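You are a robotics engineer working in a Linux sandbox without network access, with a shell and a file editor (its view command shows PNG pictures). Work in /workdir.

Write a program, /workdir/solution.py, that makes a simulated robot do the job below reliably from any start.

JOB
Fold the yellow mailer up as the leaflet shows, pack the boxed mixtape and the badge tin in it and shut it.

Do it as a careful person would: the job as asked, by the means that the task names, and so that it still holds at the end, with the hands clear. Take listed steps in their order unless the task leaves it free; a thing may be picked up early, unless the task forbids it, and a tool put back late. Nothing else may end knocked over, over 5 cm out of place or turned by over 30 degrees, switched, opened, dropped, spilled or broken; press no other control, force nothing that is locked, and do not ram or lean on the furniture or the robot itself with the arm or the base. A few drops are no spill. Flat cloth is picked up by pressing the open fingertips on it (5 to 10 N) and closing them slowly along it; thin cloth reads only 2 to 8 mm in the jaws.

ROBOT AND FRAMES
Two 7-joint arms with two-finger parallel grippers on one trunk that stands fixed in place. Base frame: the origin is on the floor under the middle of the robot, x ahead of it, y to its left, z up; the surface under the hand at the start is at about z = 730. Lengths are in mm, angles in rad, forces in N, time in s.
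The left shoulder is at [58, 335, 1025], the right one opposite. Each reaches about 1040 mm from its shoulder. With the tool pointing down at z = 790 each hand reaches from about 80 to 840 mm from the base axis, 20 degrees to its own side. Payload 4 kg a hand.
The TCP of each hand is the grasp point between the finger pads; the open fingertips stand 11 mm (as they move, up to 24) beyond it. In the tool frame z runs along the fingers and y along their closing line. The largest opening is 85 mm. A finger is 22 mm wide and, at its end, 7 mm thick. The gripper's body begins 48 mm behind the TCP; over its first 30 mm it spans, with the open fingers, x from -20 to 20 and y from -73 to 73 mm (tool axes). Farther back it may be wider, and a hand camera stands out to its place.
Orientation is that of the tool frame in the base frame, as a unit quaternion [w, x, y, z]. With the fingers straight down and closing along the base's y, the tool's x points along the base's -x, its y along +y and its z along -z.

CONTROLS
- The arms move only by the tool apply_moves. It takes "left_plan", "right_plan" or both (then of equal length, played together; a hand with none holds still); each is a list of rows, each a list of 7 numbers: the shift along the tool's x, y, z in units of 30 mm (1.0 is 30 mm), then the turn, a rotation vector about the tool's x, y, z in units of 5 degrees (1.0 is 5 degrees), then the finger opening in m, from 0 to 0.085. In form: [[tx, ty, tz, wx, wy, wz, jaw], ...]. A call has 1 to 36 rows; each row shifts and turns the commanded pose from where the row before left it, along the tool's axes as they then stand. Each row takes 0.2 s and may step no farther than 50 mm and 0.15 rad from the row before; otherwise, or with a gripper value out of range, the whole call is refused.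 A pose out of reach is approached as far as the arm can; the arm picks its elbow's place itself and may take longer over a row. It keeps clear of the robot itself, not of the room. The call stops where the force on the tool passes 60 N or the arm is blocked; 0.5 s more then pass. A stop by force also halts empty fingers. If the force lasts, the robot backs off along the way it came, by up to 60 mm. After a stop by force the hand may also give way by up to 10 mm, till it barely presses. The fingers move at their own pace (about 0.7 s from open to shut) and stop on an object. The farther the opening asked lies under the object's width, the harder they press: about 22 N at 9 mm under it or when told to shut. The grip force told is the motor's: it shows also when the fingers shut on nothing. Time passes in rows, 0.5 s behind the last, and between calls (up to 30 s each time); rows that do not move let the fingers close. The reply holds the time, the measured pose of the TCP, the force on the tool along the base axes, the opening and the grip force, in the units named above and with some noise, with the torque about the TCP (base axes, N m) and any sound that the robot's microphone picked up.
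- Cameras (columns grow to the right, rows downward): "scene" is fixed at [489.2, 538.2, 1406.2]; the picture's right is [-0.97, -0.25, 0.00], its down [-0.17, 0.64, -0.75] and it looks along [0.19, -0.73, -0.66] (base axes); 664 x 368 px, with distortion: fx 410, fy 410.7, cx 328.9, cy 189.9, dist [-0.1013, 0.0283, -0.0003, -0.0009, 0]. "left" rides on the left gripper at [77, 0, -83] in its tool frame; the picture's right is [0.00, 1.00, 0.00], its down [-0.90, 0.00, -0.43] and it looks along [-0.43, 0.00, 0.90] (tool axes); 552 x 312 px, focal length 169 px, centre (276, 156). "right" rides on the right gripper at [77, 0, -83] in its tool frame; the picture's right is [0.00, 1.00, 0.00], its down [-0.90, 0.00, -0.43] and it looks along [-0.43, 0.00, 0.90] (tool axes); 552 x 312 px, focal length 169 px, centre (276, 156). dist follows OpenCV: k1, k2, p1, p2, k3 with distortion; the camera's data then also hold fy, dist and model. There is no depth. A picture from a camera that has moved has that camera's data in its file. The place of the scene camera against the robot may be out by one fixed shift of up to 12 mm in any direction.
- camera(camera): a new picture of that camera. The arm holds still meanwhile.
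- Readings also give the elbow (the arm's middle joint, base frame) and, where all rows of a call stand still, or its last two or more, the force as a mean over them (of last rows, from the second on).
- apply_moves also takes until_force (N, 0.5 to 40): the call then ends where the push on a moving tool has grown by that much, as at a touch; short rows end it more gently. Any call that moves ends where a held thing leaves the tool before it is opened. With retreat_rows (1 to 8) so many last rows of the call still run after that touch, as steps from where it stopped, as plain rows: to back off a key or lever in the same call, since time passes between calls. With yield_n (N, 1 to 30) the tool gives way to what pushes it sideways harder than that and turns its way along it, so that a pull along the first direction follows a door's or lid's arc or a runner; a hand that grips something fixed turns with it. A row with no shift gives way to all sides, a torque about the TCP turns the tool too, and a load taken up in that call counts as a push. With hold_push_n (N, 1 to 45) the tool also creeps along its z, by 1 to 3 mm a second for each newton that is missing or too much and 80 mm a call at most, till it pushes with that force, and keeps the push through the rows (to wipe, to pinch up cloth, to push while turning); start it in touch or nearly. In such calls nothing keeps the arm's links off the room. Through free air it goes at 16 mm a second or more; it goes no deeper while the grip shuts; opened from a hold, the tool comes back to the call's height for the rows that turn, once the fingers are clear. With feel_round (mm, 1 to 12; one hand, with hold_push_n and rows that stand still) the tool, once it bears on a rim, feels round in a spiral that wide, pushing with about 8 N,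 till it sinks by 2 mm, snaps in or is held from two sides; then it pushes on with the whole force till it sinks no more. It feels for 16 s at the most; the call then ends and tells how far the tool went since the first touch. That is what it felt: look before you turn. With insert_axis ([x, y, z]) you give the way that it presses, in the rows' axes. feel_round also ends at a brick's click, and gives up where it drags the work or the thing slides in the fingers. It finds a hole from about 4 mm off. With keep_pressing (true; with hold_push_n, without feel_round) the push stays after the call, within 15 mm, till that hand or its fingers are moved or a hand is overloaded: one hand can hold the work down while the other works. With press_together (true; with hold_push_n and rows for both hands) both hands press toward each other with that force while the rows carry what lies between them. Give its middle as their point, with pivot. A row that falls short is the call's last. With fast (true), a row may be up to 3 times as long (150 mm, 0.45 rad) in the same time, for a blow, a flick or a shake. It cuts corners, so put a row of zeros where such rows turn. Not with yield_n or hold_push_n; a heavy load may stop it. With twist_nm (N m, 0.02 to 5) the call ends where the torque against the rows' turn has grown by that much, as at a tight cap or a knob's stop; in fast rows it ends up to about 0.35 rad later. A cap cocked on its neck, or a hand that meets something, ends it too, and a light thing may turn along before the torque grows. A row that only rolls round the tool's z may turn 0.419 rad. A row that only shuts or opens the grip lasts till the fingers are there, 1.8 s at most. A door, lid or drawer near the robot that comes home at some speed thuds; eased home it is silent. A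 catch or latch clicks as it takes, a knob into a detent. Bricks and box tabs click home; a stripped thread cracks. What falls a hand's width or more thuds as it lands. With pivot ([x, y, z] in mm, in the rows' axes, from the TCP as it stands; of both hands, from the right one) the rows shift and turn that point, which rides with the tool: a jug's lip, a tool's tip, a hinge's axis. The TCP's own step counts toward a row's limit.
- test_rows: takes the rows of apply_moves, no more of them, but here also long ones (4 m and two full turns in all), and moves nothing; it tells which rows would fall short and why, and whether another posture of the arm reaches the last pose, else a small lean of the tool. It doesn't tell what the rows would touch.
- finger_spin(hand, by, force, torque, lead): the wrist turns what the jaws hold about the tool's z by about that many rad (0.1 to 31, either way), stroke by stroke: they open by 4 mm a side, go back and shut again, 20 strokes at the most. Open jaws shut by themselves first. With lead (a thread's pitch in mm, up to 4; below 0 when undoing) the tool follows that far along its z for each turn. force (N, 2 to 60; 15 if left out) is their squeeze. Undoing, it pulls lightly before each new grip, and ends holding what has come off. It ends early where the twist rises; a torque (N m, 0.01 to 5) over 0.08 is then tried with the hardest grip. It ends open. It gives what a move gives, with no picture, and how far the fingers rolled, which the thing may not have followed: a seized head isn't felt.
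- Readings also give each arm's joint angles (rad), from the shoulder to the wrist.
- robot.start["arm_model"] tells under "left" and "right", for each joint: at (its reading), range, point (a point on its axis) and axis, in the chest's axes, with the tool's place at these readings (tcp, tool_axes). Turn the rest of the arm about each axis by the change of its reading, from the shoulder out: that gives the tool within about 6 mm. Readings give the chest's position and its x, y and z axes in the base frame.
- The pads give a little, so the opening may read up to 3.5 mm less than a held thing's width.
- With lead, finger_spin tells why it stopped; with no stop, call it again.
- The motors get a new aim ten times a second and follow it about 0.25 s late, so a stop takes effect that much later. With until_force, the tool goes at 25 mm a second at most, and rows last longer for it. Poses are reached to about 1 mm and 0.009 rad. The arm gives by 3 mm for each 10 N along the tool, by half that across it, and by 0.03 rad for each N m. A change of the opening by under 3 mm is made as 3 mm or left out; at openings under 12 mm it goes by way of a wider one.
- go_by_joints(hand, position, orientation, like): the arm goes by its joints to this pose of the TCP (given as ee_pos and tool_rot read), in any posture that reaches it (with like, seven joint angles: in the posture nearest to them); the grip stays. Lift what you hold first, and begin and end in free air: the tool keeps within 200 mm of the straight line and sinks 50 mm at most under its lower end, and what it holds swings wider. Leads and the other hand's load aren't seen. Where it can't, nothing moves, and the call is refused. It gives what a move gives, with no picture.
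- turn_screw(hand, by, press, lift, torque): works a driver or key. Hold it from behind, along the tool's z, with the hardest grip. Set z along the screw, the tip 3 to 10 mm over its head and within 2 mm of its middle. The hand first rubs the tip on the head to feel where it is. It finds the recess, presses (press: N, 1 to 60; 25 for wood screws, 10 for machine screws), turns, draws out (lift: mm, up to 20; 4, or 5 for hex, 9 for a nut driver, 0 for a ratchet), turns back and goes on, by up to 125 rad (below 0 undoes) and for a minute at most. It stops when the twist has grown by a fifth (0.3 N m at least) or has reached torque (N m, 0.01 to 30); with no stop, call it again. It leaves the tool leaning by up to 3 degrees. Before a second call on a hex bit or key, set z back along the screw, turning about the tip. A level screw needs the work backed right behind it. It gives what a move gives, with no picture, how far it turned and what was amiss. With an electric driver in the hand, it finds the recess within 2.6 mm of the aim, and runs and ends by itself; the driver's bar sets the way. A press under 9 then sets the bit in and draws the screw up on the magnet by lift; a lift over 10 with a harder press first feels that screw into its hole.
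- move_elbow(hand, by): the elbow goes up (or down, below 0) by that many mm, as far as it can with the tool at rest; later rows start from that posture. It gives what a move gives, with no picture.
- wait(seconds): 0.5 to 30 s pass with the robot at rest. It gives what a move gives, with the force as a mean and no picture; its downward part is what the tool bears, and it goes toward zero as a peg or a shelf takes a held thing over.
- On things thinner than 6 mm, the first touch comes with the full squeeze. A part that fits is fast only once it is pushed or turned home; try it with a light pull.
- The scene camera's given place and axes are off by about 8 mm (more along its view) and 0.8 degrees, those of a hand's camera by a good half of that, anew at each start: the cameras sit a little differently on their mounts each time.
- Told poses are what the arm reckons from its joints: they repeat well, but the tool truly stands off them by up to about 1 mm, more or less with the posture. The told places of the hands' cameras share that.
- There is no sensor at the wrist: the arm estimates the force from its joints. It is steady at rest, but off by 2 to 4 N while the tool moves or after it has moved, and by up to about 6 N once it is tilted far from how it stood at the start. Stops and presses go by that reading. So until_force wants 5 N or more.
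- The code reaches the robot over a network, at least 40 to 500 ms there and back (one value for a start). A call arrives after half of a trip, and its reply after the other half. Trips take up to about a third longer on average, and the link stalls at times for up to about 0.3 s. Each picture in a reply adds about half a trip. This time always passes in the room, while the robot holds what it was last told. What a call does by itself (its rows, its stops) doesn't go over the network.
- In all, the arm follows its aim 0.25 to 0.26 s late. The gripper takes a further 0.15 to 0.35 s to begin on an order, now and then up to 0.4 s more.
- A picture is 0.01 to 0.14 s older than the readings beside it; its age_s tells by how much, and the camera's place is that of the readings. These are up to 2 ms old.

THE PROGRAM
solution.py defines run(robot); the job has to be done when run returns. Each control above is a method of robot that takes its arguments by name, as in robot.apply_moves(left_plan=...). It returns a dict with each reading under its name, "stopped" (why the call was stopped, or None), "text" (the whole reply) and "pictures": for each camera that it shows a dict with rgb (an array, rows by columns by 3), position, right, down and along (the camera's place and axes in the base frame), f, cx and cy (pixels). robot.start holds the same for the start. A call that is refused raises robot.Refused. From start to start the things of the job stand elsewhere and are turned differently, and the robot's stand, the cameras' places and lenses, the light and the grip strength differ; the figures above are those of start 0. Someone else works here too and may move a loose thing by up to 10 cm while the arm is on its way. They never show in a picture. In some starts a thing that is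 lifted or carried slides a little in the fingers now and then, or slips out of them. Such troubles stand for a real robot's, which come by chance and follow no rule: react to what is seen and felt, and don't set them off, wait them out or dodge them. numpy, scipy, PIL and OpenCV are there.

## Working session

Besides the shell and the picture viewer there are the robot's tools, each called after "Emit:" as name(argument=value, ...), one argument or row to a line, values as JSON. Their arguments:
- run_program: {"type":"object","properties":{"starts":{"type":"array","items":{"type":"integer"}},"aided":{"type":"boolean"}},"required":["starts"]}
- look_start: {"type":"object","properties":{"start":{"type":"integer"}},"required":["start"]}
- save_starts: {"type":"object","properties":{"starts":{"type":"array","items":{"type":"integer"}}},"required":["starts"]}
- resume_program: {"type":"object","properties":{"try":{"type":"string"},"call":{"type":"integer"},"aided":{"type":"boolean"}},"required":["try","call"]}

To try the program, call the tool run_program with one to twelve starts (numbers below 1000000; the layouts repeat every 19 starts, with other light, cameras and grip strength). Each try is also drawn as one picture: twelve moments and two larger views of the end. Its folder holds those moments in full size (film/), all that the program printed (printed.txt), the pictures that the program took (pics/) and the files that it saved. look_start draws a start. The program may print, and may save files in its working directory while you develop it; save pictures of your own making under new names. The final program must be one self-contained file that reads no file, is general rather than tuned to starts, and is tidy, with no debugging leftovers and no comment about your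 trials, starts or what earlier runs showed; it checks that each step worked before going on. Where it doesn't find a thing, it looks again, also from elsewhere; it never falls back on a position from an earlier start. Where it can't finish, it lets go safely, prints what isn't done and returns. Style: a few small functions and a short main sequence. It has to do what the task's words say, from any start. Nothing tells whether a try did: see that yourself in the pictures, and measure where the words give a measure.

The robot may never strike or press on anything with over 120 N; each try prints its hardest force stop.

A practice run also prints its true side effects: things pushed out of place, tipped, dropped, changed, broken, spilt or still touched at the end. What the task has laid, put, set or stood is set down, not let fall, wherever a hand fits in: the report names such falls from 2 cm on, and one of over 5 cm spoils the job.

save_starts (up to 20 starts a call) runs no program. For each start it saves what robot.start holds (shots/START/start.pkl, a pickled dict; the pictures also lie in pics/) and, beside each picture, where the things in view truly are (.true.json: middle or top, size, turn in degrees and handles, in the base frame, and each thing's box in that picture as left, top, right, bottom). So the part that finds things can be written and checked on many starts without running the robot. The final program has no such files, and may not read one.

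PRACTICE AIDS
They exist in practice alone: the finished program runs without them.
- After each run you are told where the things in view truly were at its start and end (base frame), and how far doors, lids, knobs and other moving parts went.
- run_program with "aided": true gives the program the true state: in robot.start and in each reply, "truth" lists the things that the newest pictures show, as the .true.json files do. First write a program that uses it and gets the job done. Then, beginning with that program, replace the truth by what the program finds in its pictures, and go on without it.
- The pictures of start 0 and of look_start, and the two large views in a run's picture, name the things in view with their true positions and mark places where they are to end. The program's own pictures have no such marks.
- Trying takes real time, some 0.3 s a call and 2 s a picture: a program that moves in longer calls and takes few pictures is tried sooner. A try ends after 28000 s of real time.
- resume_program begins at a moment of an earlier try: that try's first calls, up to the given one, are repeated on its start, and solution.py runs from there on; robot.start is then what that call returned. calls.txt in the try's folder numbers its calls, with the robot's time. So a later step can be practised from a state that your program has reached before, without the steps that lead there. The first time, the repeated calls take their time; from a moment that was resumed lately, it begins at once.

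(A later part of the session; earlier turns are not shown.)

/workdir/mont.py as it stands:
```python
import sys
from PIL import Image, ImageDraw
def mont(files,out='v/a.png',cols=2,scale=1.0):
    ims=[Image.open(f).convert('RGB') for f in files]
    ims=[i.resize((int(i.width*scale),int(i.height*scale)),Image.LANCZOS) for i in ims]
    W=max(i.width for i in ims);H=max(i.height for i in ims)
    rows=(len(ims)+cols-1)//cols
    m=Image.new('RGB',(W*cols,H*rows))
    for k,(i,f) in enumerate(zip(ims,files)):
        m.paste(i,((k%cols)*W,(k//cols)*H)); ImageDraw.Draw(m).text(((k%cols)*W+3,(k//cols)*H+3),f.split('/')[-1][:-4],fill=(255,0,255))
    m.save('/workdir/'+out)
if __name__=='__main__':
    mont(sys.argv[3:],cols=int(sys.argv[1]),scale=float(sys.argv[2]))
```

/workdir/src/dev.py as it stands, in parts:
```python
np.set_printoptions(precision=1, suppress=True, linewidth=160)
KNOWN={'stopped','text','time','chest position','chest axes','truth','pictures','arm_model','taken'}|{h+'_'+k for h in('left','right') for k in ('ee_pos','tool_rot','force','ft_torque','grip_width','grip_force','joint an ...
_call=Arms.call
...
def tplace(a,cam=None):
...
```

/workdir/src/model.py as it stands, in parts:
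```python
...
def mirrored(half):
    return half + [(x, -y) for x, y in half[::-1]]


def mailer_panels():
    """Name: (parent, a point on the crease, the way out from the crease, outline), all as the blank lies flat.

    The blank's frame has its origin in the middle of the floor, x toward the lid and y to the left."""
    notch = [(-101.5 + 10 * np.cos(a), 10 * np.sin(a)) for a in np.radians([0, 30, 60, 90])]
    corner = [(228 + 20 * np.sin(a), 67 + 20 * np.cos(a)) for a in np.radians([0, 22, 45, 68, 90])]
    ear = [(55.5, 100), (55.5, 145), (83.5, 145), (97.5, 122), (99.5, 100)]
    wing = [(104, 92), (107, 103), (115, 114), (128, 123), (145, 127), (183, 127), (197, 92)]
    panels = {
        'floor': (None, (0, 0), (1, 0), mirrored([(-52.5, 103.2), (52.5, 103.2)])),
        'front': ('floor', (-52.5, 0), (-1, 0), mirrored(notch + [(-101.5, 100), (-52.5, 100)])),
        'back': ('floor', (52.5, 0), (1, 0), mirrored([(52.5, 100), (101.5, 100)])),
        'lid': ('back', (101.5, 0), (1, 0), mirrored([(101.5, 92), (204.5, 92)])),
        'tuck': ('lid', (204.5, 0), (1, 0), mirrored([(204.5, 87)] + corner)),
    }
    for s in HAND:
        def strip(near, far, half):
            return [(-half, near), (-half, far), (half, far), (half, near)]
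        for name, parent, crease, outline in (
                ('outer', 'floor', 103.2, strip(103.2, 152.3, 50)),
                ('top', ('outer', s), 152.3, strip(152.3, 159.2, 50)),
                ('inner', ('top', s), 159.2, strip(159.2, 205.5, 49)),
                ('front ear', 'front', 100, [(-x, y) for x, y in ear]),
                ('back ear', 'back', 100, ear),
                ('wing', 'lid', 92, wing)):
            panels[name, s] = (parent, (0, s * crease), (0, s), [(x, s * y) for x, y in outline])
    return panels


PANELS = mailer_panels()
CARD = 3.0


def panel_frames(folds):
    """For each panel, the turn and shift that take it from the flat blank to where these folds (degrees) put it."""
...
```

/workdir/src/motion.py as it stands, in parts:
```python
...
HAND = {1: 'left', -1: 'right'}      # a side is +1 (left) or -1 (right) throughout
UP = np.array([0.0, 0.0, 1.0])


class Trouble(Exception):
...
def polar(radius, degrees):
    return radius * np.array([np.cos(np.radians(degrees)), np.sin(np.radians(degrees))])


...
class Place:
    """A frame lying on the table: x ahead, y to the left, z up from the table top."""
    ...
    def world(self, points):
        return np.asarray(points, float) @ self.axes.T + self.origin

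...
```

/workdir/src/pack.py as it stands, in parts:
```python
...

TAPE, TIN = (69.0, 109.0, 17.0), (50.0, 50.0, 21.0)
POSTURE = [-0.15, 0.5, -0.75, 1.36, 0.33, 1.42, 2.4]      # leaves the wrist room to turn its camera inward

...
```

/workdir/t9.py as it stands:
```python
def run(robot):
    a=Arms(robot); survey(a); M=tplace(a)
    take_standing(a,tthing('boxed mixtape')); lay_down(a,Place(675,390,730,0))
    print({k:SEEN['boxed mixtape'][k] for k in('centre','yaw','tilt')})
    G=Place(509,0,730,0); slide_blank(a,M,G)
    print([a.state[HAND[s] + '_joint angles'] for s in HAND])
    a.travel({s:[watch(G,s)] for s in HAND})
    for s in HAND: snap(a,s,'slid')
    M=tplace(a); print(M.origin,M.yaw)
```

Emit:
run_program(
  starts=[2,9,1],
  aided=true,
)

```text
start 2: the program ran to its end; ended at 63 s after 25 calls; force stops 0; side effects: none; picture: runs/040_start2/film.png
truly, at the start (base frame, mm): yellow mailer middle [594.0, -140.0, 731.0], turned -111.0 degrees; boxed mixtape middle [813.0, 123.0, 764.0], turned -87.0 degrees; yellow mailer inside top [598.0, -141.0, 733.0], turned -111.0 degrees; badge tin middle [763.0, -424.0, 740.0], turned -53.0 degrees
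truly, at the end (base frame, mm): yellow mailer middle [509.0, -1.0, 732.0], turned -90.0 degrees; boxed mixtape middle [673.0, 393.0, 738.0], turned -87.0 degrees; yellow mailer inside top [513.0, -1.0, 733.0], turned -90.0 degrees; badge tin middle [763.0, -424.0, 740.0], turned -53.0 degrees; yellow mailer right inner wall middle [509.0, -184.0, 732.0], turned to 0.0 degrees (shut 90.0, open 0.0); yellow mailer right wall top middle [509.0, -157.0, 732.0], turned to 0.0 degrees (shut 90.0, open 0.0); yellow mailer left inner wall middle [509.0, 182.0, 732.0], turned to 0.0 degrees (shut 90.0, open 0.0); yellow mailer left wall top middle [509.0, 155.0, 732.0], turned to 0.1 degrees (shut 90.0, open 0.0); yellow mailer right outer wall middle [509.0, -129.0, 732.0], turned to 0.1 degrees (shut 90.0, open 0.0); yellow mailer left outer wall middle [509.0, 127.0, 732.0], turned to 0.1 degrees (shut 90.0, open 0.0); yellow mailer right front ear middle [433.0, -124.0, 732.0], turned to 0.0 degrees (shut 90.0, open 0.0); yellow mailer left front ear middle [433.0, 121.0, 732.0], turned to 0.0 degrees (shut 90.0, open 0.0); yellow mailer right back ear middle [585.0, -124.0, 732.0], turned to 1.1 degrees (shut 90.0, open 0.0); yellow mailer left back ear middle [585.0, 121.0, 732.0], turned to 0.1 degrees (shut 90.0, open 0.0); yellow mailer right lid wing middle [663.0, -111.0, 732.0], turned to 0.0 degrees (shut 90.0, open 0.0); yellow mailer front wall middle [432.0, -1.0, 731.0], turned to -0.0 degrees (shut 90.0, open 0.0)
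truly, parts that move: yellow mailer left front ear turns from 90 (shut) to 0 (open) degrees: -0 at the start, -0 to -0 on the way, 0 at the end; yellow mailer left inner wall turns from 90 (shut) to 0 (open) degrees: 0 at the start, 0 to 0 on the way, 0 at the end; yellow mailer left wall top turns from 90 (shut) to 0 (open) degrees: 0 at the start, 0 to 0.1 on the way, 0.1 at the end; yellow mailer left outer wall turns from 90 (shut) to 0 (open) degrees: 0 at the start, 0 to 0.1 on the way, 0.1 at the end; yellow mailer front wall turns from 90 (shut) to 0 (open) degrees: 0 at the start, 0 to 0 on the way, -0 at the end; yellow mailer left back ear turns from 90 (shut) to 0 (open) degrees: 0 at the start, 0 to 0.1 on the way, 0.1 at the end; yellow mailer right front ear turns from 90 (shut) to 0 (open) degrees: -0 at the start, -0 to -0 on the way, 0 at the end; yellow mailer right outer wall turns from 90 (shut) to 0 (open) degrees: 0 at the start, 0 to 0.1 on the way, 0.1 at the end
[[-0.386, 0.347, -1.068, 1.681, 0.581, 1.054, 2.119], [-0.387, 0.353, -1.073, 1.676, 0.586, 1.061, 2.119]]
[[-0.737, 0.902, -0.894, 1.197, -0.124, 1.337, 1.66], [-0.744, 0.904, -0.904, 1.204, -0.12, 1.326, 1.667]]
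11 39s gripped l e[-0.7 0.4 -0.6] F[0.3 -0.7 -0.2] r e[0.4 -0.6 0.0] F[1.1 0.9 -0.3]
15 17.3
15 45s leaning l e[-0.6 0.0 0.4] F[0.4 -2.5 0.3] r e[0.3 -0.4 0.1] F[1.1 1.0 -0.8]  [594.0, -140.0, 731.0] -111.0 
{'centre': [673.0, 393.0, 738.0], 'yaw': -87.0, 'tilt': 180}
[[0.298, 0.677, -0.08, 1.686, 0.19, 0.627, 1.072], [0.129, 0.705, -0.347, 1.686, 0.48, 0.663, 0.824]]
[509.1  -1.3 730. ] -0.028474437396525637

start 9: the program ran to its end; ended at 60 s after 25 calls; force stops 0; side effects: none; picture: runs/040_start9/film.png
truly, at the start (base frame, mm): yellow mailer middle [605.0, 107.0, 731.0], turned -59.0 degrees; boxed mixtape middle [720.0, 364.0, 764.0], turned -123.0 degrees; yellow mailer inside top [608.0, 109.0, 733.0], turned -59.0 degrees; badge tin middle [741.0, -242.0, 740.0], turned -72.0 degrees; yellow mailer right front ear middle [604.0, -37.0, 731.0], turned to -0.0 degrees (shut 90.0, open 0.0); yellow mailer front wall middle [539.0, 67.0, 731.0], turned to 0.0 degrees (shut 90.0, open 0.0); yellow mailer right outer wall middle [671.0, -3.0, 731.0], turned to 0.0 degrees (shut 90.0, open 0.0); yellow mailer right wall top middle [686.0, -27.0, 731.0], turned to 0.0 degrees (shut 90.0, open 0.0); yellow mailer right inner wall middle [700.0, -50.0, 731.0], turned to 0.0 degrees (shut 90.0, open 0.0); yellow mailer right back ear middle [733.0, 41.0, 731.0], turned to 0.0 degrees (shut 90.0, open 0.0); yellow mailer left front ear middle [476.0, 172.0, 731.0], turned to -0.0 degrees (shut 90.0, open 0.0); yellow mailer back wall middle [670.0, 147.0, 731.0], turned to -0.0 degrees (shut 90.0, open 0.0); yellow mailer left outer wall middle [538.0, 216.0, 731.0], turned to 0.0 degrees (shut 90.0, open 0.0); yellow mailer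 right lid wing middle [793.0, 93.0, 731.0], turned to 0.0 degrees (shut 90.0, open 0.0); yellow mailer left wall top middle [523.0, 240.0, 731.0], turned to 0.0 degrees (shut 90.0, open 0.0); yellow mailer lid middle [735.0, 186.0, 731.0], turned to -0.0 degrees (shut 90.0, open 0.0)
truly, at the end (base frame, mm): yellow mailer middle [508.0, 1.0, 732.0], turned -91.0 degrees; boxed mixtape middle [671.0, 392.0, 738.0], turned -86.0 degrees; yellow mailer inside top [512.0, 1.0, 733.0], turned -91.0 degrees; badge tin middle [741.0, -242.0, 740.0], turned -72.0 degrees; yellow mailer right inner wall middle [506.0, -182.0, 732.0], turned to 0.0 degrees (shut 90.0, open 0.0); yellow mailer left inner wall middle [511.0, 184.0, 732.0], turned to -0.0 degrees (shut 90.0, open 0.0); yellow mailer right wall top middle [506.0, -155.0, 732.0], turned to 0.0 degrees (shut 90.0, open 0.0); yellow mailer left wall top middle [510.0, 157.0, 732.0], turned to -0.0 degrees (shut 90.0, open 0.0); yellow mailer left outer wall middle [510.0, 129.0, 732.0], turned to 0.0 degrees (shut 90.0, open 0.0); yellow mailer right outer wall middle [507.0, -127.0, 732.0], turned to 0.0 degrees (shut 90.0, open 0.0); yellow mailer left front ear middle [434.0, 125.0, 732.0], turned to 0.0 degrees (shut 90.0, open 0.0); yellow mailer right front ear middle [431.0, -121.0, 731.0], turned to 0.0 degrees (shut 90.0, open 0.0); yellow mailer right back ear middle [582.0, -122.0, 732.0], turned to 0.9 degrees (shut 90.0, open 0.0); yellow mailer left back ear middle [586.0, 123.0, 732.0], turned to 1.4 degrees (shut 90.0, open 0.0); yellow mailer right lid wing middle [661.0, -110.0, 732.0], turned to 0.0 degrees (shut 90.0, open 0.0); yellow mailer left lid wing middle [663.0, 109.0, 732.0], turned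 to 0.0 degrees (shut 90.0, open 0.0)
truly, parts that move: yellow mailer right front ear turns from 90 (shut) to 0 (open) degrees: -0 at the start, -0 to -0 on the way, 0 at the end; yellow mailer front wall turns from 90 (shut) to 0 (open) degrees: 0 at the start, 0 to 0 on the way, 0 at the end; yellow mailer right outer wall turns from 90 (shut) to 0 (open) degrees: 0 at the start, 0 to 0 on the way, 0 at the end; yellow mailer right wall top turns from 90 (shut) to 0 (open) degrees: 0 at the start, 0 to 0 on the way, 0 at the end; yellow mailer right inner wall turns from 90 (shut) to 0 (open) degrees: 0 at the start, 0 to 0 on the way, 0 at the end; yellow mailer right back ear turns from 90 (shut) to 0 (open) degrees: 0 at the start, 0 to 0.9 on the way, 0.9 at the end; yellow mailer left front ear turns from 90 (shut) to 0 (open) degrees: -0 at the start, -0 to -0 on the way, 0 at the end; yellow mailer back wall turns from 90 (shut) to 0 (open) degrees: -0 at the start, -0 to -0 on the way, -0 at the end
[[-0.387, 0.356, -1.079, 1.674, 0.59, 1.068, 2.115], [-0.389, 0.347, -1.072, 1.681, 0.586, 1.056, 2.119]]
[[-0.745, 0.906, -0.908, 1.204, -0.117, 1.325, 1.658], [-0.744, 0.906, -0.901, 1.206, -0.124, 1.326, 1.667]]
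11 32s gripped l e[1.5 -0.1 1.1] F[0.5 1.0 0.4] r e[0.1 0.8 0.1] F[1.6 3.4 1.5]
0 16.8
15 38s leaning l e[1.6 0.6 0.3] F[0.6 -0.8 -1.3] r e[0.1 0.8 0.1] F[1.8 3.2 1.6]  [605.0, 107.0, 731.0] -59.0 
{'centre': [671.0, 392.0, 738.0], 'yaw': -86.0, 'tilt': 180}
[[0.253, 0.681, -0.15, 1.686, 0.264, 0.628, 1.005], [0.147, 0.703, -0.319, 1.679, 0.44, 0.667, 0.867]]
[508.3   1.  730. ] -0.8548292123293701

start 1: the program ran to its end; ended at 45 s after 25 calls; force stops 0; side effects: none; picture: runs/040_start1/film.png
truly, at the start (base frame, mm): yellow mailer middle [623.0, 18.0, 731.0], turned -105.0 degrees; boxed mixtape middle [864.0, 165.0, 764.0], turned -95.0 degrees; yellow mailer inside top [627.0, 17.0, 733.0], turned -105.0 degrees; badge tin middle [657.0, -257.0, 740.0], turned -101.0 degrees; yellow mailer left front ear middle [581.0, 156.0, 731.0], turned to -0.0 degrees (shut 90.0, open 0.0); yellow mailer right inner wall middle [576.0, -159.0, 731.0], turned to 0.0 degrees (shut 90.0, open 0.0); yellow mailer left wall top middle [663.0, 169.0, 731.0], turned to 0.0 degrees (shut 90.0, open 0.0); yellow mailer left inner wall middle [670.0, 195.0, 731.0], turned to 0.0 degrees (shut 90.0, open 0.0); yellow mailer left outer wall middle [656.0, 142.0, 731.0], turned to 0.0 degrees (shut 90.0, open 0.0); yellow mailer right wall top middle [583.0, -132.0, 731.0], turned to 0.0 degrees (shut 90.0, open 0.0); yellow mailer front wall middle [549.0, 38.0, 731.0], turned to 0.0 degrees (shut 90.0, open 0.0); yellow mailer right front ear middle [518.0, -81.0, 731.0], turned to -0.0 degrees (shut 90.0, open 0.0); yellow mailer right outer wall middle [590.0, -105.0, 731.0], turned to 0.0 degrees (shut 90.0, open 0.0); yellow mailer right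 back ear middle [664.0, -119.0, 731.0], turned to 0.0 degrees (shut 90.0, open 0.0); yellow mailer left back ear middle [727.0, 117.0, 731.0], turned to 0.0 degrees (shut 90.0, open 0.0); yellow mailer back wall middle [697.0, -1.0, 731.0], turned to -0.0 degrees (shut 90.0, open 0.0)
truly, at the end (base frame, mm): yellow mailer middle [508.0, 1.0, 731.0], turned -90.0 degrees; yellow mailer inside top [512.0, 1.0, 733.0], turned -90.0 degrees; badge tin middle [657.0, -257.0, 740.0], turned -101.0 degrees; yellow mailer left inner wall middle [507.0, 184.0, 732.0], turned to 0.0 degrees (shut 90.0, open 0.0); yellow mailer right inner wall middle [508.0, -182.0, 732.0], turned to 0.0 degrees (shut 90.0, open 0.0); yellow mailer left wall top middle [507.0, 157.0, 732.0], turned to 0.0 degrees (shut 90.0, open 0.0); yellow mailer right wall top middle [508.0, -155.0, 732.0], turned to 0.0 degrees (shut 90.0, open 0.0); yellow mailer left outer wall middle [508.0, 129.0, 732.0], turned to 0.0 degrees (shut 90.0, open 0.0); yellow mailer right outer wall middle [508.0, -127.0, 732.0], turned to 0.0 degrees (shut 90.0, open 0.0); yellow mailer left front ear middle [432.0, 124.0, 732.0], turned to 0.0 degrees (shut 90.0, open 0.0); yellow mailer right front ear middle [433.0, -122.0, 732.0], turned to 0.0 degrees (shut 90.0, open 0.0); yellow mailer left back ear middle [583.0, 124.0, 732.0], turned to 0.4 degrees (shut 90.0, open 0.0); yellow mailer right back ear middle [584.0, -121.0, 732.0], turned to 1.3 degrees (shut 90.0, open 0.0); yellow mailer left lid wing middle [661.0, 111.0, 732.0], turned to 0.0 degrees (shut 90.0, open 0.0); yellow mailer right lid wing middle [662.0, -108.0, 732.0], turned to 0.0 degrees (shut 90.0, open 0.0); yellow mailer front wall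 middle [431.0, 1.0, 731.0], turned to -0.0 degrees (shut 90.0, open 0.0)
truly, parts that move: yellow mailer left front ear turns from 90 (shut) to 0 (open) degrees: -0 at the start, -0 to -0 on the way, 0 at the end; yellow mailer right inner wall turns from 90 (shut) to 0 (open) degrees: 0 at the start, 0 to 0 on the way, 0 at the end; yellow mailer left wall top turns from 90 (shut) to 0 (open) degrees: 0 at the start, 0 to 0 on the way, 0 at the end; yellow mailer left inner wall turns from 90 (shut) to 0 (open) degrees: 0 at the start, 0 to 0 on the way, 0 at the end; yellow mailer left outer wall turns from 90 (shut) to 0 (open) degrees: 0 at the start, 0 to 0 on the way, 0 at the end; yellow mailer right wall top turns from 90 (shut) to 0 (open) degrees: 0 at the start, 0 to 0 on the way, 0 at the end; yellow mailer front wall turns from 90 (shut) to 0 (open) degrees: 0 at the start, 0 to 0 on the way, -0 at the end; yellow mailer right front ear turns from 90 (shut) to 0 (open) degrees: -0 at the start, -0 to -0 on the way, 0 at the end
[[-0.386, 0.347, -1.072, 1.681, 0.588, 1.056, 2.117], [-0.386, 0.344, -1.063, 1.684, 0.581, 1.051, 2.124]]
[[-0.742, 0.909, -0.902, 1.201, -0.122, 1.332, 1.669], [-0.735, 0.904, -0.89, 1.196, -0.131, 1.337, 1.665]]
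11 19s gripped l e[-0.8 1.9 -2.7] F[1.9 -0.3 0.0] r e[0.0 0.9 0.2] F[1.9 -1.5 -1.3]
21 16.8
15 26s leaning l e[-1.0 1.3 -1.9] F[-0.2 0.5 1.6] r e[0.0 0.9 0.2] F[2.2 -0.3 -1.2]  [623.0, 18.0, 731.0] -105.0 
{'centre': [672.0, 389.0, 738.0], 'yaw': -91.0, 'tilt': 180}
[[0.318, 0.674, -0.049, 1.689, 0.155, 0.62, 1.1], [0.133, 0.707, -0.346, 1.679, 0.471, 0.672, 0.836]]
[508.   1. 730.] 0.0
```

```bash
ls /workdir/runs | tail -3
```

```text
040_start1
040_start2
040_start9
```

```bash
cd /workdir; ls runs/040_start9 runs/040_start9/pics | tr '\n' ' '; python3 mont.py 4 0.87 $(ls runs/040_start9/pics/*.png | grep -v 000_ | head -8) $(ls runs/040_start1/pics/*.png | grep -v 000_| head -8)
```

```text
runs/040_start9: calls.txt film film.png pics printed.txt snap_004_l_survey1.pkl snap_005_r_survey1.pkl snap_007_l_survey2.pkl snap_008_r_survey2.pkl snap_010_l_over_tape.pkl snap_018_l_laid.pkl snap_024_l_slid.pkl snap_025_r_slid.pkl solution.py  runs/040_start9/pics: 000_left.json 000_left.png 000_right.json 000_right.png 000_scene.json 000_scene.png 005_left.json 005_left.png 007_right.json 007_right.png 009_left.json 009_left.png 010_right.json 010_right.png 013_left.json 013_left.png 019_left.json 019_left.png 024_left.json 024_left.png 032_left.json 032_left.png 033_right.json 033_right.png 
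```

View /workdir/v/a.png

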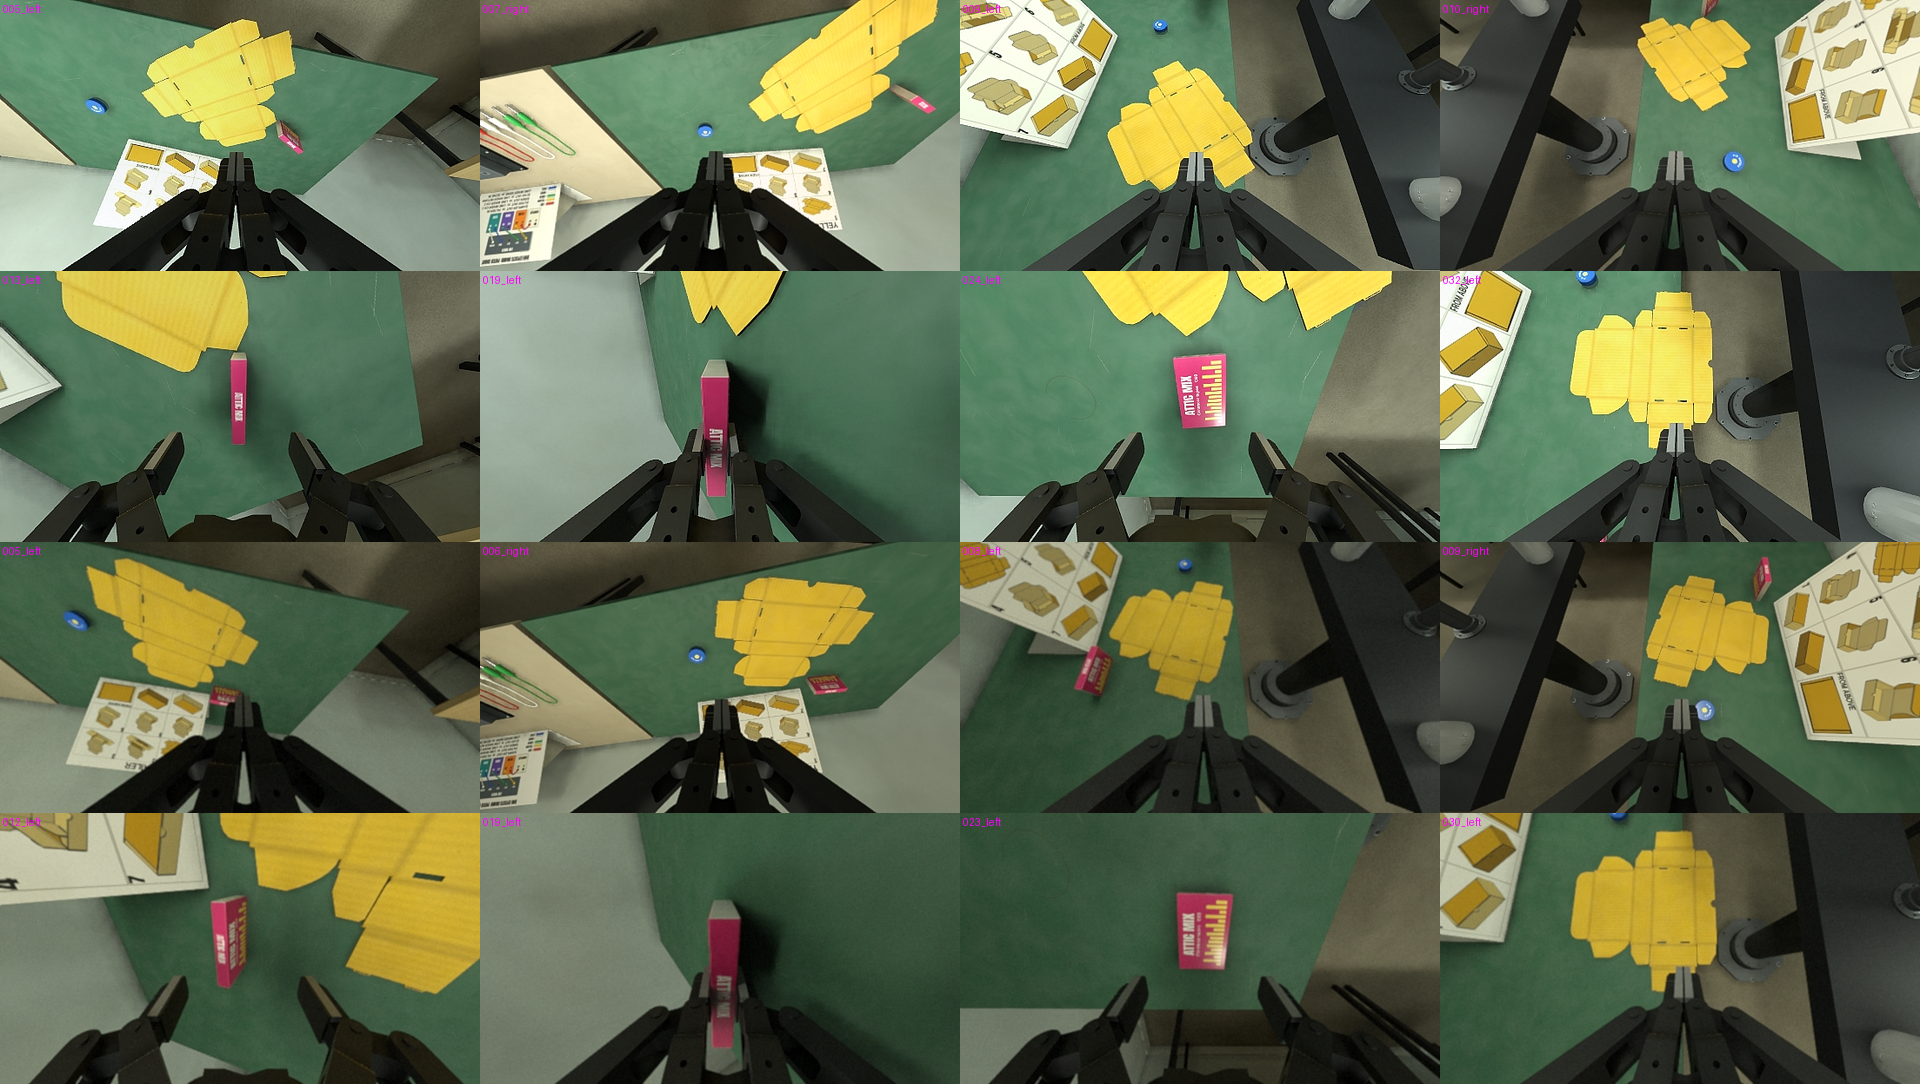

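```bash
cd /workdir; cat > col.py <<'E'
import sys,glob,numpy as np,cv2
def masks(rgb):
    r,g,b=cv2.GaussianBlur(rgb.astype(np.float32),(0,0),0.6).transpose(2,0,1)
    top=np.maximum(np.maximum(r,g),b)+20
    return (np.minimum(np.minimum(r,g)-b-0.30*top,r-0.8*g), np.minimum(r-g-0.3*top,b-0.75*g), np.minimum(b-r-0.3*top,b-1.12*g), np.minimum(g-r-0.11*top,g-0.92*b))
if __name__=='__main__':
    T=[]
    for f in sys.argv[1:]:
        im=cv2.imread(f)[:,:,::-1]; o=(im.mean(-1,keepdims=True)*0.35).repeat(3,-1).astype(np.uint8)
        y,p,b,g=masks(im); o[g>0]=(0,110,0); o[y>0]=(255,255,0); o[p>0]=(255,0,100); o[b>0]=(0,80,255); T.append(cv2.resize(o,None,fx=.58,fy=.58,interpolation=cv2.INTER_AREA))
    while len(T)%6: T.append(0*T[0])
    cv2.imwrite('v/a.png',np.vstack([np.hstack(T[i:i+6]) for i in range(0,len(T),6)])[:,:,::-1])
E
python3 col.py $(for i in $(seq 0 17); do ls shots/$i/pics/000_left.png shots/$i/pics/000_right.png; done)
```

```text
(no output)
```

View /workdir/v/a.png

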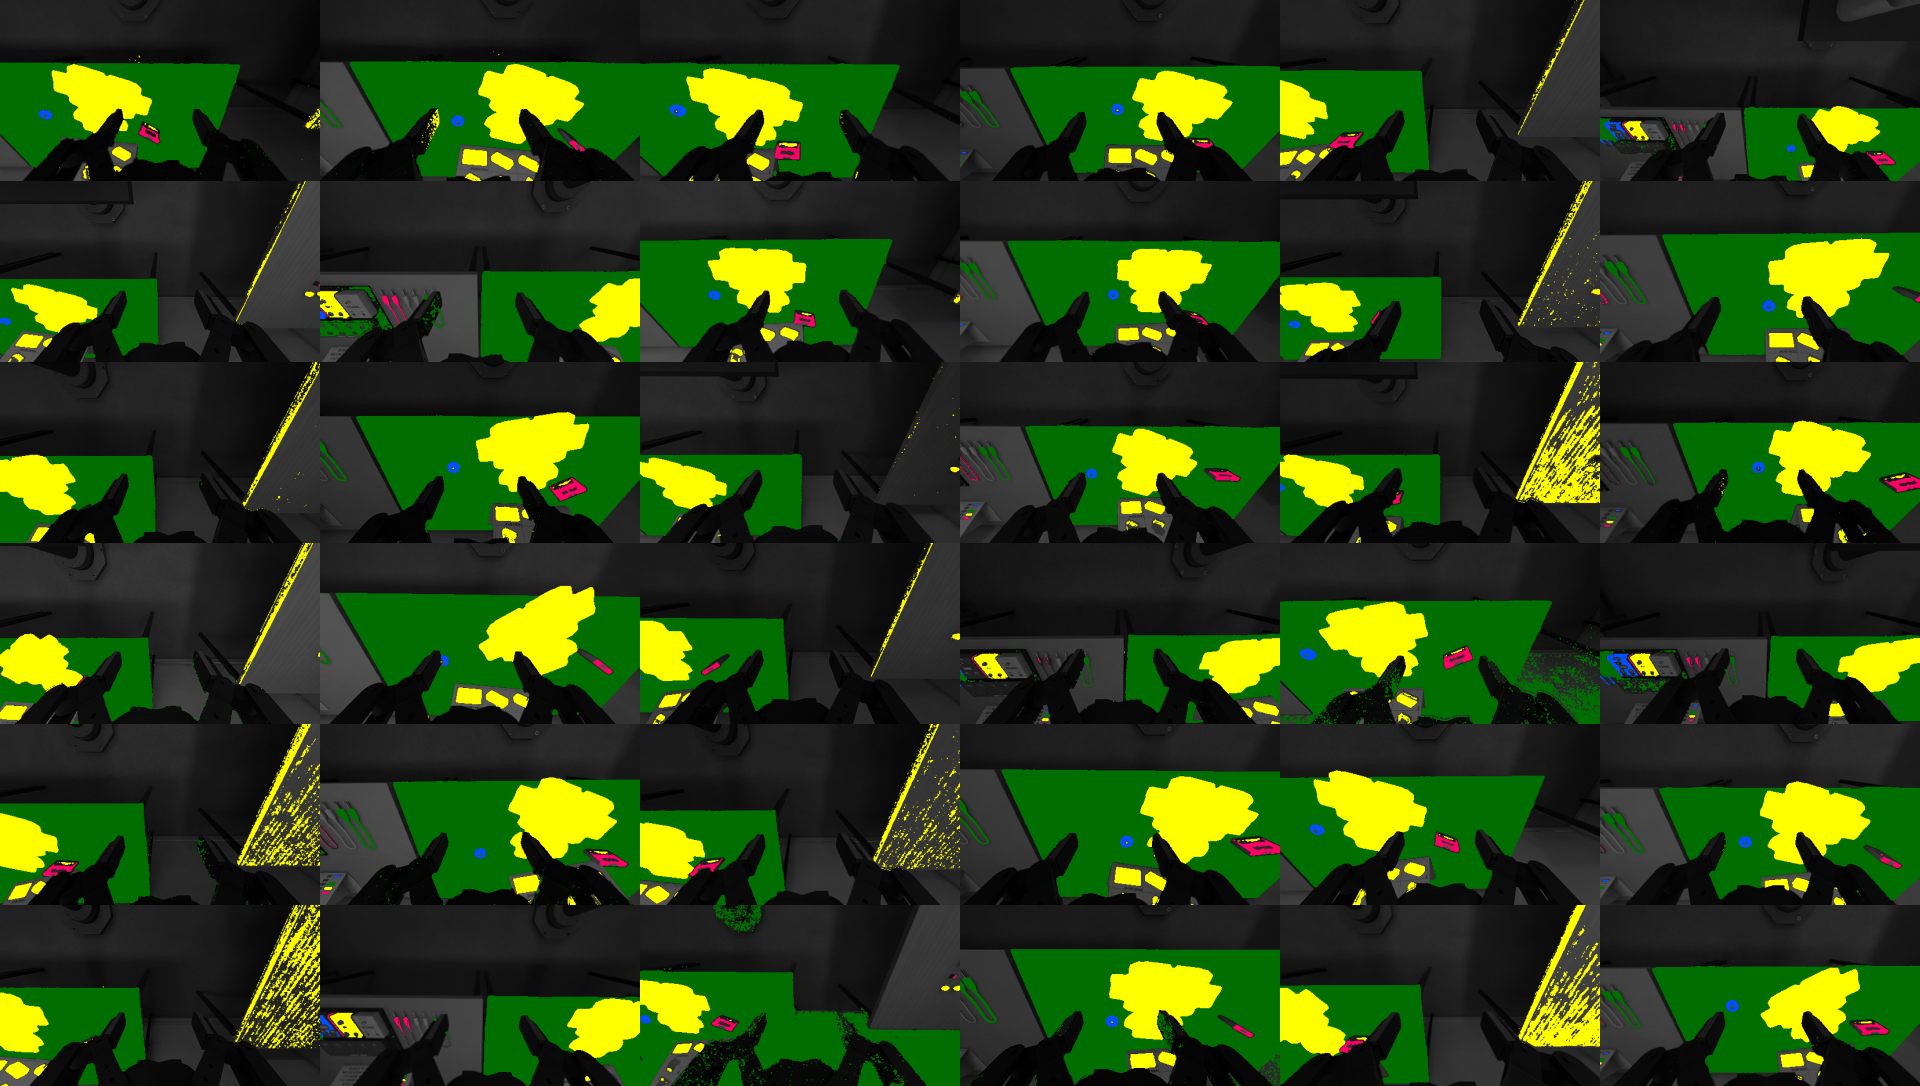

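```bash
cd /workdir; cat > src/vision.py <<'E'


# ---------------------------------------------------------------- seeing

def tint(rgb, colour):
    """How strong this colour is in each pixel, and which pixels have it."""
    r, g, b = cv2.GaussianBlur(np.asarray(rgb, np.float32), (0, 0), 0.6).transpose(2, 0, 1)
    strength, share, hue = {'yellow': (np.minimum(r, g) - b, 0.34, r > 0.8 * g),
                            'pink': (r - g, 0.3, b > 0.75 * g),
                            'blue': (b - r, 0.3, b > 1.12 * g),
                            'green': (g - r, 0.14, g > 0.92 * b)}[colour]
    return strength, hue & (strength > share * (np.maximum(np.maximum(r, g), b) + 20))


def sample(image, pixels):
    """The image's values at these pixels, 0 outside it."""
    pixels = np.asarray(pixels, np.float32)
    return cv2.remap(image.astype(np.float32), pixels[..., 0], pixels[..., 1], cv2.INTER_LINEAR)


class View:
    """A picture of a hand's camera. Its mount is the camera's error: a shift (mm) and a turn (mrad) in its own axes."""

    def __init__(self, picture, mount):
        self.mount, self.f = mount, picture['f']
        self.position, self.centre = np.array(picture['position']), np.array([picture['cx'], picture['cy']]) - 0.5
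        self.axes = np.array([picture['right'], picture['down'], picture['along']])
        self.tints = {colour: tint(picture['rgb'], colour) for colour in ('yellow', 'pink', 'blue', 'green')}

    def camera(self):
        axes = Rotation.from_rotvec(self.mount[3:] / 1000).as_matrix() @ self.axes
        return self.position + self.mount[:3] @ self.axes, axes

    def project(self, points):
        position, axes = self.camera()
        local = (points - position) @ axes.T
        return self.centre + self.f * local[..., :2] / np.maximum(local[..., 2:], 10.0)

    def ground(self, pixel, z):
        """Where the ray through this pixel comes down to this height."""
        position, axes = self.camera()
        ray = np.append((pixel - self.centre) / self.f, 1.0) @ axes
        return position + ray * (z - position[2]) / min(ray[2], -0.05)

    def draw(self, solids):
        """The silhouette of convex solids, and their outlines as pairs of corners. A four-cornered one is a face."""
        pixels, first, edges = self.project(np.vstack(solids)), 0, []
        mask = np.zeros(self.tints['green'][1].shape, np.uint8)
        for solid in solids:
            corners = pixels[first:first + len(solid)].astype(np.float32)
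            if len(solid) > 4 or cv2.contourArea(corners, oriented=True) < 0:
                hull = cv2.convexHull(corners, returnPoints=False).ravel()
                cv2.fillConvexPoly(mask, np.round(corners[hull] * 16).astype(np.int32), 1, shift=4)
                edges += zip(hull + first, np.roll(hull, -1) + first)
            first += len(solid)
        return mask, edges

    def outline(self, solids):
        """Points along the silhouette, as weights on the solids' corners, and the outward normals there."""
        (mask, edges), pixels = self.draw(solids), self.project(np.vstack(solids))
        weights, normals = [np.zeros((0, len(pixels)))], [np.zeros((0, 2))]
        for i, j in edges:
            way = pixels[j] - pixels[i]
            n = min(int(np.linalg.norm(way) / 2.5), 200)
            if n:
                part = np.zeros((n, len(pixels)))
                part[:, j] = (np.arange(n) + 0.5) / n
                part[:, i] = 1 - part[:, j]
                weights.append(part)
                normals.append(np.tile([way[1], -way[0]] / np.linalg.norm(way), (n, 1)))
        weights, normals = np.vstack(weights), np.vstack(normals)
        if not len(weights):
            return weights, normals
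        beyond = (weights @ pixels)[:, None] + normals[:, None] * np.array([[2.0], [3.5]])
        free = sample(1 - mask, beyond).min(1) > 0.9
        return weights[free], normals[free]

    def edge_offsets(self, colour, pixels, normals, reach):
        """How far along each normal the colour ends, NaN where it does not within reach."""
        strength, mask = self.tints[colour]
        offsets = np.arange(-reach - 2, reach + 2.1, 0.5)
        lines = pixels[:, None] + normals[:, None] * offsets[:, None]
        level, inside = sample(strength, lines), sample(mask, lines)
        fall = level[:, :-4] - level[:, 4:]
        ends = (inside[:, :-8] > 0.5) & (inside[:, 8:] < 0.5)
        score = np.where(ends, fall[:, 2:-2], 0) / (1 + (offsets[4:-4] / reach) ** 2)
        best = score.argmax(1)
        a, b, c = (fall[np.arange(len(best)), best + k] for k in (1, 2, 3))
        peak = np.clip((a - c) / np.minimum(2 * (a - 2 * b + c), -1e-3), -1, 1)
        return np.where(score.max(1) > 5, offsets[4:-4][best] + 0.5 * peak, np.nan)

    def agreement(self, colour, solids):
        """Pixels that bear these solids out, and pixels that speak against them. Hidden parts do neither."""
        model, seen = self.draw(solids)[0], self.tints[colour][1]
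        near = cv2.connectedComponents((model | seen).astype(np.uint8))[1]
        stray = np.isin(near, np.unique(near[model > 0])) & (cv2.dilate(model, np.ones((3, 3))) == 0)
        bare = self.tints['green'][1] & (cv2.erode(model, np.ones((3, 3))) > 0)
        return np.array([np.sum(seen & (model > 0)), np.sum(stray) + np.sum(bare)])


def fit(views, colour, shape, values, spreads, mounts=(), reaches=(10, 7, 5, 3, 3, 2, 2)):
    """Adjust a shape's values (and the mounts given) till its outline lies on this colour's edges in the views."""
    values = np.array(values, float)
    unknowns = [(values, i) for i in range(len(values))] + [(mount, i) for mount in mounts for i in range(6)]
    spreads = np.concatenate([spreads] + [[5, 5, 5, 8, 8, 8]] * len(mounts))
    moved = np.zeros(len(unknowns))
    for reach in reaches:
        solids = shape(values)
        corners = np.vstack(solids)
        before, slopes = [view.project(corners) for view in views], []
        for array, i in unknowns:
            array[i] += 0.1
            nudged = np.vstack(shape(values)) if array is values else corners
            slopes.append([(view.project(nudged) - pixels) / 0.1 for view, pixels in zip(views, before)])
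            array[i] -= 0.1
        rows, gaps = [np.zeros((0, len(unknowns)))], [[]]
        for k, view in enumerate(views):
            weights, normals = view.outline(solids)
            if len(weights):
                gap = view.edge_offsets(colour, weights @ before[k], normals, reach)
                rows.append(np.transpose([np.sum(weights @ slope[k] * normals, 1) for slope in slopes])[~np.isnan(gap)])
                gaps.append(gap[~np.isnan(gap)])
        rows, gaps, step = np.vstack(rows), np.concatenate(gaps), np.zeros(len(unknowns))
        for _ in range(4):
            trusted = rows.T / (1 + ((gaps - rows @ step) / (0.3 * reach)) ** 2) ** 2
            step = np.linalg.solve(trusted @ rows + np.diag(spreads ** -2.0), trusted @ gaps - moved / spreads ** 2)
        moved += step
        for (array, i), change in zip(unknowns, step):
            array[i] += change
    return values


def match(views, colour, solids):
    """From 0 to 1: how well the views bear these solids out."""
    good, bad = sum(view.agreement(colour, solids) for view in views)
    return good / (good + bad + 10)


def search(views, solids, place, span, turns):
    """The pose (x, y, yaw) round this place at which the mailer's solids best cover the yellow."""
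    shifts = np.arange(-span, span + 1, 8.0)
    grid = np.array([(x, y, 0) for x in shifts for y in shifts])
    scores = np.zeros((len(turns), len(grid)))
    middles = place.local([solid.mean(0) for solid in solids])
    for view in views:
        yellow = view.tints['yellow'][1].astype(np.uint8)
        border = np.exp(-(cv2.distanceTransform(yellow, 2, 3) + cv2.distanceTransform(1 - yellow, 2, 3)) ** 2 / 32)
        rim = place.local(view.outline(solids)[0] @ np.vstack(solids))
        for k, by in enumerate(turns):
            turned = Place(*place.origin, place.yaw + by)
            for image, points in ((border, rim[::len(rim) // 80 + 1]), (yellow, middles)):
                if len(points):
                    scores[k] += sample(image, view.project(grid[:, None] + turned.world(points))).mean(1)
    k, i = np.unravel_index(scores.argmax(), scores.shape)
    return [*(place.origin + grid[i])[:2], place.yaw + turns[k]]


def table_edge(views):
    """A place on the table's front edge, straight ahead of the robot, its x pointing into the table."""
    xs, ys = np.arange(380.0, 600.0), np.arange(-400.0, 401.0, 8)
    points = []
    for view in views:
        pixels = view.project(np.array([[(x, y, TABLE) for x in xs] for y in ys]))
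        (strength, green), yellow = view.tints['green'], view.tints['yellow'][1]
        level, on, off = sample(strength, pixels), sample(green, pixels), sample(~green & ~yellow, pixels)
        rise = np.where((off[:, :-12] > 0.9) & (on[:, 12:] > 0.9), level[:, 8:-4] - level[:, 4:-8], 0)
        points += [(xs[6 + line.argmax()], y) for line, y in zip(rise, ys) if line.max() > 4]
    if len(points) < 20:
        return None
    x, y = np.transpose(points)
    near = np.abs(x - np.median(x)) < 15
    for limit in (8, 4, 3):
        slope, edge = np.polyfit(y[near], x[near], 1)
        near = np.abs(x - edge - slope * y) < limit
    return Place(edge, 0, TABLE, -np.degrees(slope))
E
cat >> src/model.py <<'E'


def prism(outline, height):
    return np.array([(x, y, z) for z in (0, height) for x, y in outline], float)


def mailer_solids(place, folds):
    frames = panel_frames(folds)
    return [place.world(prism(panel[3], CARD) @ frames[name][0].T + frames[name][1]) for name, panel in PANELS.items()]


def mixtape_solids(place, standing):
    """The four pink faces of its sleeve; its length lies along the place's y."""
    across, high = (TAPE[2], TAPE[0]) if standing else (TAPE[0], TAPE[2])
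    ring, end = [(-across / 2, 0), (-across / 2, high), (across / 2, high), (across / 2, 0)], TAPE[1] / 2
    return [place.world([(x, end, z), (x, -end, z), (u, -end, w), (u, end, w)])
            for (x, z), (u, w) in zip(ring, ring[1:] + ring[:1])]


def tin_solids(place):
    return [place.world(prism([polar(TIN[0] / 2, a) for a in range(0, 360, 24)], TIN[2]))]
E
python3 - <<'E'
s=open('/workdir/src/model.py').read()
s=s.replace("CARD = 3.0\n","CARD = 3.0\nTAPE, TIN = (69.0, 109.0, 17.0), (50.0, 50.0, 21.0)      # lying flat: across, long, high\n")
s=s.replace("    notch = [(-101.5 + 10 * np.cos(a), 10 * np.sin(a)) for a in np.radians([0, 30, 60, 90])]\n","").replace("mirrored(notch + [(-101.5, 100)","mirrored([(-101.5, 100)")
open('/workdir/src/model.py','w').write(s)
s=open('/workdir/src/motion.py').read()
s=s.replace("UP = np.array([0.0, 0.0, 1.0])\n","UP = np.array([0.0, 0.0, 1.0])\nTABLE = 730.0\n")
open('/workdir/src/motion.py','w').write(s)
s=open('/workdir/src/pack.py').read()
s=s.replace("TAPE, TIN = (69.0, 109.0, 17.0), (50.0, 50.0, 21.0)\n","")
open('/workdir/src/pack.py','w').write(s)
E
cat > mk.sh <<'E'
#!/bin/bash
cd /workdir; cat src/motion.py src/model.py src/vision.py src/dev.py src/fold.py src/pack.py "$@" > solution.py
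E
cat > vt.py <<'E'
import glob,pickle,sys,time
from solution import *
np.set_printoptions(precision=2,suppress=True,linewidth=170)
def load(d,pat): return [pickle.load(open(f,'rb')) for f in sorted(glob.glob(f'{d}/snap_*{pat}*.pkl'))]
def tp(p):
    class A: state={'truth':p['truth']}
    M=tplace(A); return np.array([*M.origin[:2],M.yaw])
def over(p,v,solids,colour='yellow',k=3,pad=25):
    im=cv2.resize(np.array(p['rgb'])[:,:,::-1],None,fx=k,fy=k,interpolation=cv2.INTER_CUBIC); w,n=v.outline(solids); P=w@v.project(np.vstack(solids))
    g=v.edge_offsets(colour,P,n,2) if len(P) else []
    for q,e in zip(P,g): cv2.circle(im,tuple(np.round((q+.5)*k-.5).astype(int)),1,(0,0,255) if np.isnan(e) else (255,0,0),-1)
    if not len(P): return im
    lo=np.maximum(P.min(0)-pad,0).astype(int)*k; hi=(P.max(0)+pad).astype(int)*k
    return im[lo[1]:hi[1],lo[0]:hi[0]]
def tile(ims,cols,S=480):
    T=[]
    for im in ims:
        s=S/max(im.shape[:2]); im=cv2.resize(im,None,fx=s,fy=s,interpolation=cv2.INTER_AREA); t=np.zeros((S,S,3),np.uint8); t[:im.shape[0],:im.shape[1]]=im[:S,:S]; T.append(t)
    while len(T)%cols: T.append(0*T[0])
    cv2.imwrite('v/a.png',np.vstack([np.hstack(T[i:i+cols]) for i in range(0,len(T),cols)]))
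flat=lambda v: mailer_solids(Place(v[0],v[1],TABLE,v[2]),{})
def calib(d):
    mounts={s:np.zeros(6) for s in HAND}; P=load(d,'survey'); V=[View(p,mounts[p['side']]) for p in P]
    g=search(V[:2],flat((610,0,0)),Place(610,0,TABLE,0),240,np.arange(-60,61,5.))
    v=fit(V,'yellow',flat,g,[50,50,20],reaches=(10,7,5)); v=fit(V,'yellow',flat,v,[50,50,20],list(mounts.values()))
    return mounts,P,V,g,v
if __name__=='__main__':
    ims=[]
    for d in sys.argv[1:]:
        t=time.time(); mounts,P,V,g,v=calib(d); print(d,np.array(g),v,tp(P[0]),*mounts.values(),match(V,'yellow',flat(v)),time.time()-t)
        ims+=[over(p,w,flat(v)) for p,w in zip(P,V)]
        E=table_edge(V[2:]); print('edge',E.origin,E.yaw,[table_edge([w]).origin[0] for w in V[2:]])
        for p in load(d,'slid'):
            w=View(p,mounts[p['side']]); print(fit([w],'yellow',flat,(505,4,2),[50,50,20]),tp(p))
    tile(ims,4)
E
./mk.sh t9.py; python3 vt.py runs/040_start{1,2,9}
```

```text
runs/040_start1 [626.  24. -15.] [623.65  19.66 -14.65] [622.68  18.37 -14.94] [-2.97 -1.33 11.95 -1.27  5.07  5.04] [ 1.41 -6.38  2.74  2.37  4.16 -0.53] 0.9972845505216521 1.6684346199035645
edge [489.91   0.   730.  ] 0.26181700259852636 [np.float64(490.4023256330275), np.float64(489.43341427611085)]
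[511.04   3.24   0.49] [508.   1.   0.]
[511.12   1.8    0.3 ] [508.   1.   0.]
runs/040_start2 [ 594. -136.  -20.] [ 592.78 -137.32  -21.22] [ 594.   -139.8   -21.02] [-2.54 -3.99  2.27  3.55  0.69  6.17] [ -0.89 -10.63   3.85   9.5    3.48   0.62] 0.9966145789903774 1.618227481842041
edge [486.27   0.   730.  ] -0.22069502230648805 [np.float64(485.2217484744649), np.float64(487.29274267399256)]
[508.12  -1.59  -0.08] [509.12  -1.26  -0.03]
[509.34   0.08  -0.2 ] [509.12  -1.26  -0.03]
runs/040_start9 [602. 104.  30.] [605.02 106.42  31.26] [604.68 106.72  31.37] [ 0.7  -1.54  1.95  4.45 -4.77 -1.44] [ 4.16 -1.91  3.76  3.55 -7.76  6.1 ] 0.9974848578174725 1.5383226871490479
edge [487.18   0.   730.  ] 0.013187202227039804 [np.float64(487.22502814192416), np.float64(487.03663366336616)]
[509.57   1.93  -0.8 ] [508.33   1.    -0.85]
[509.34   1.88  -0.82] [508.33   1.    -0.85]
```

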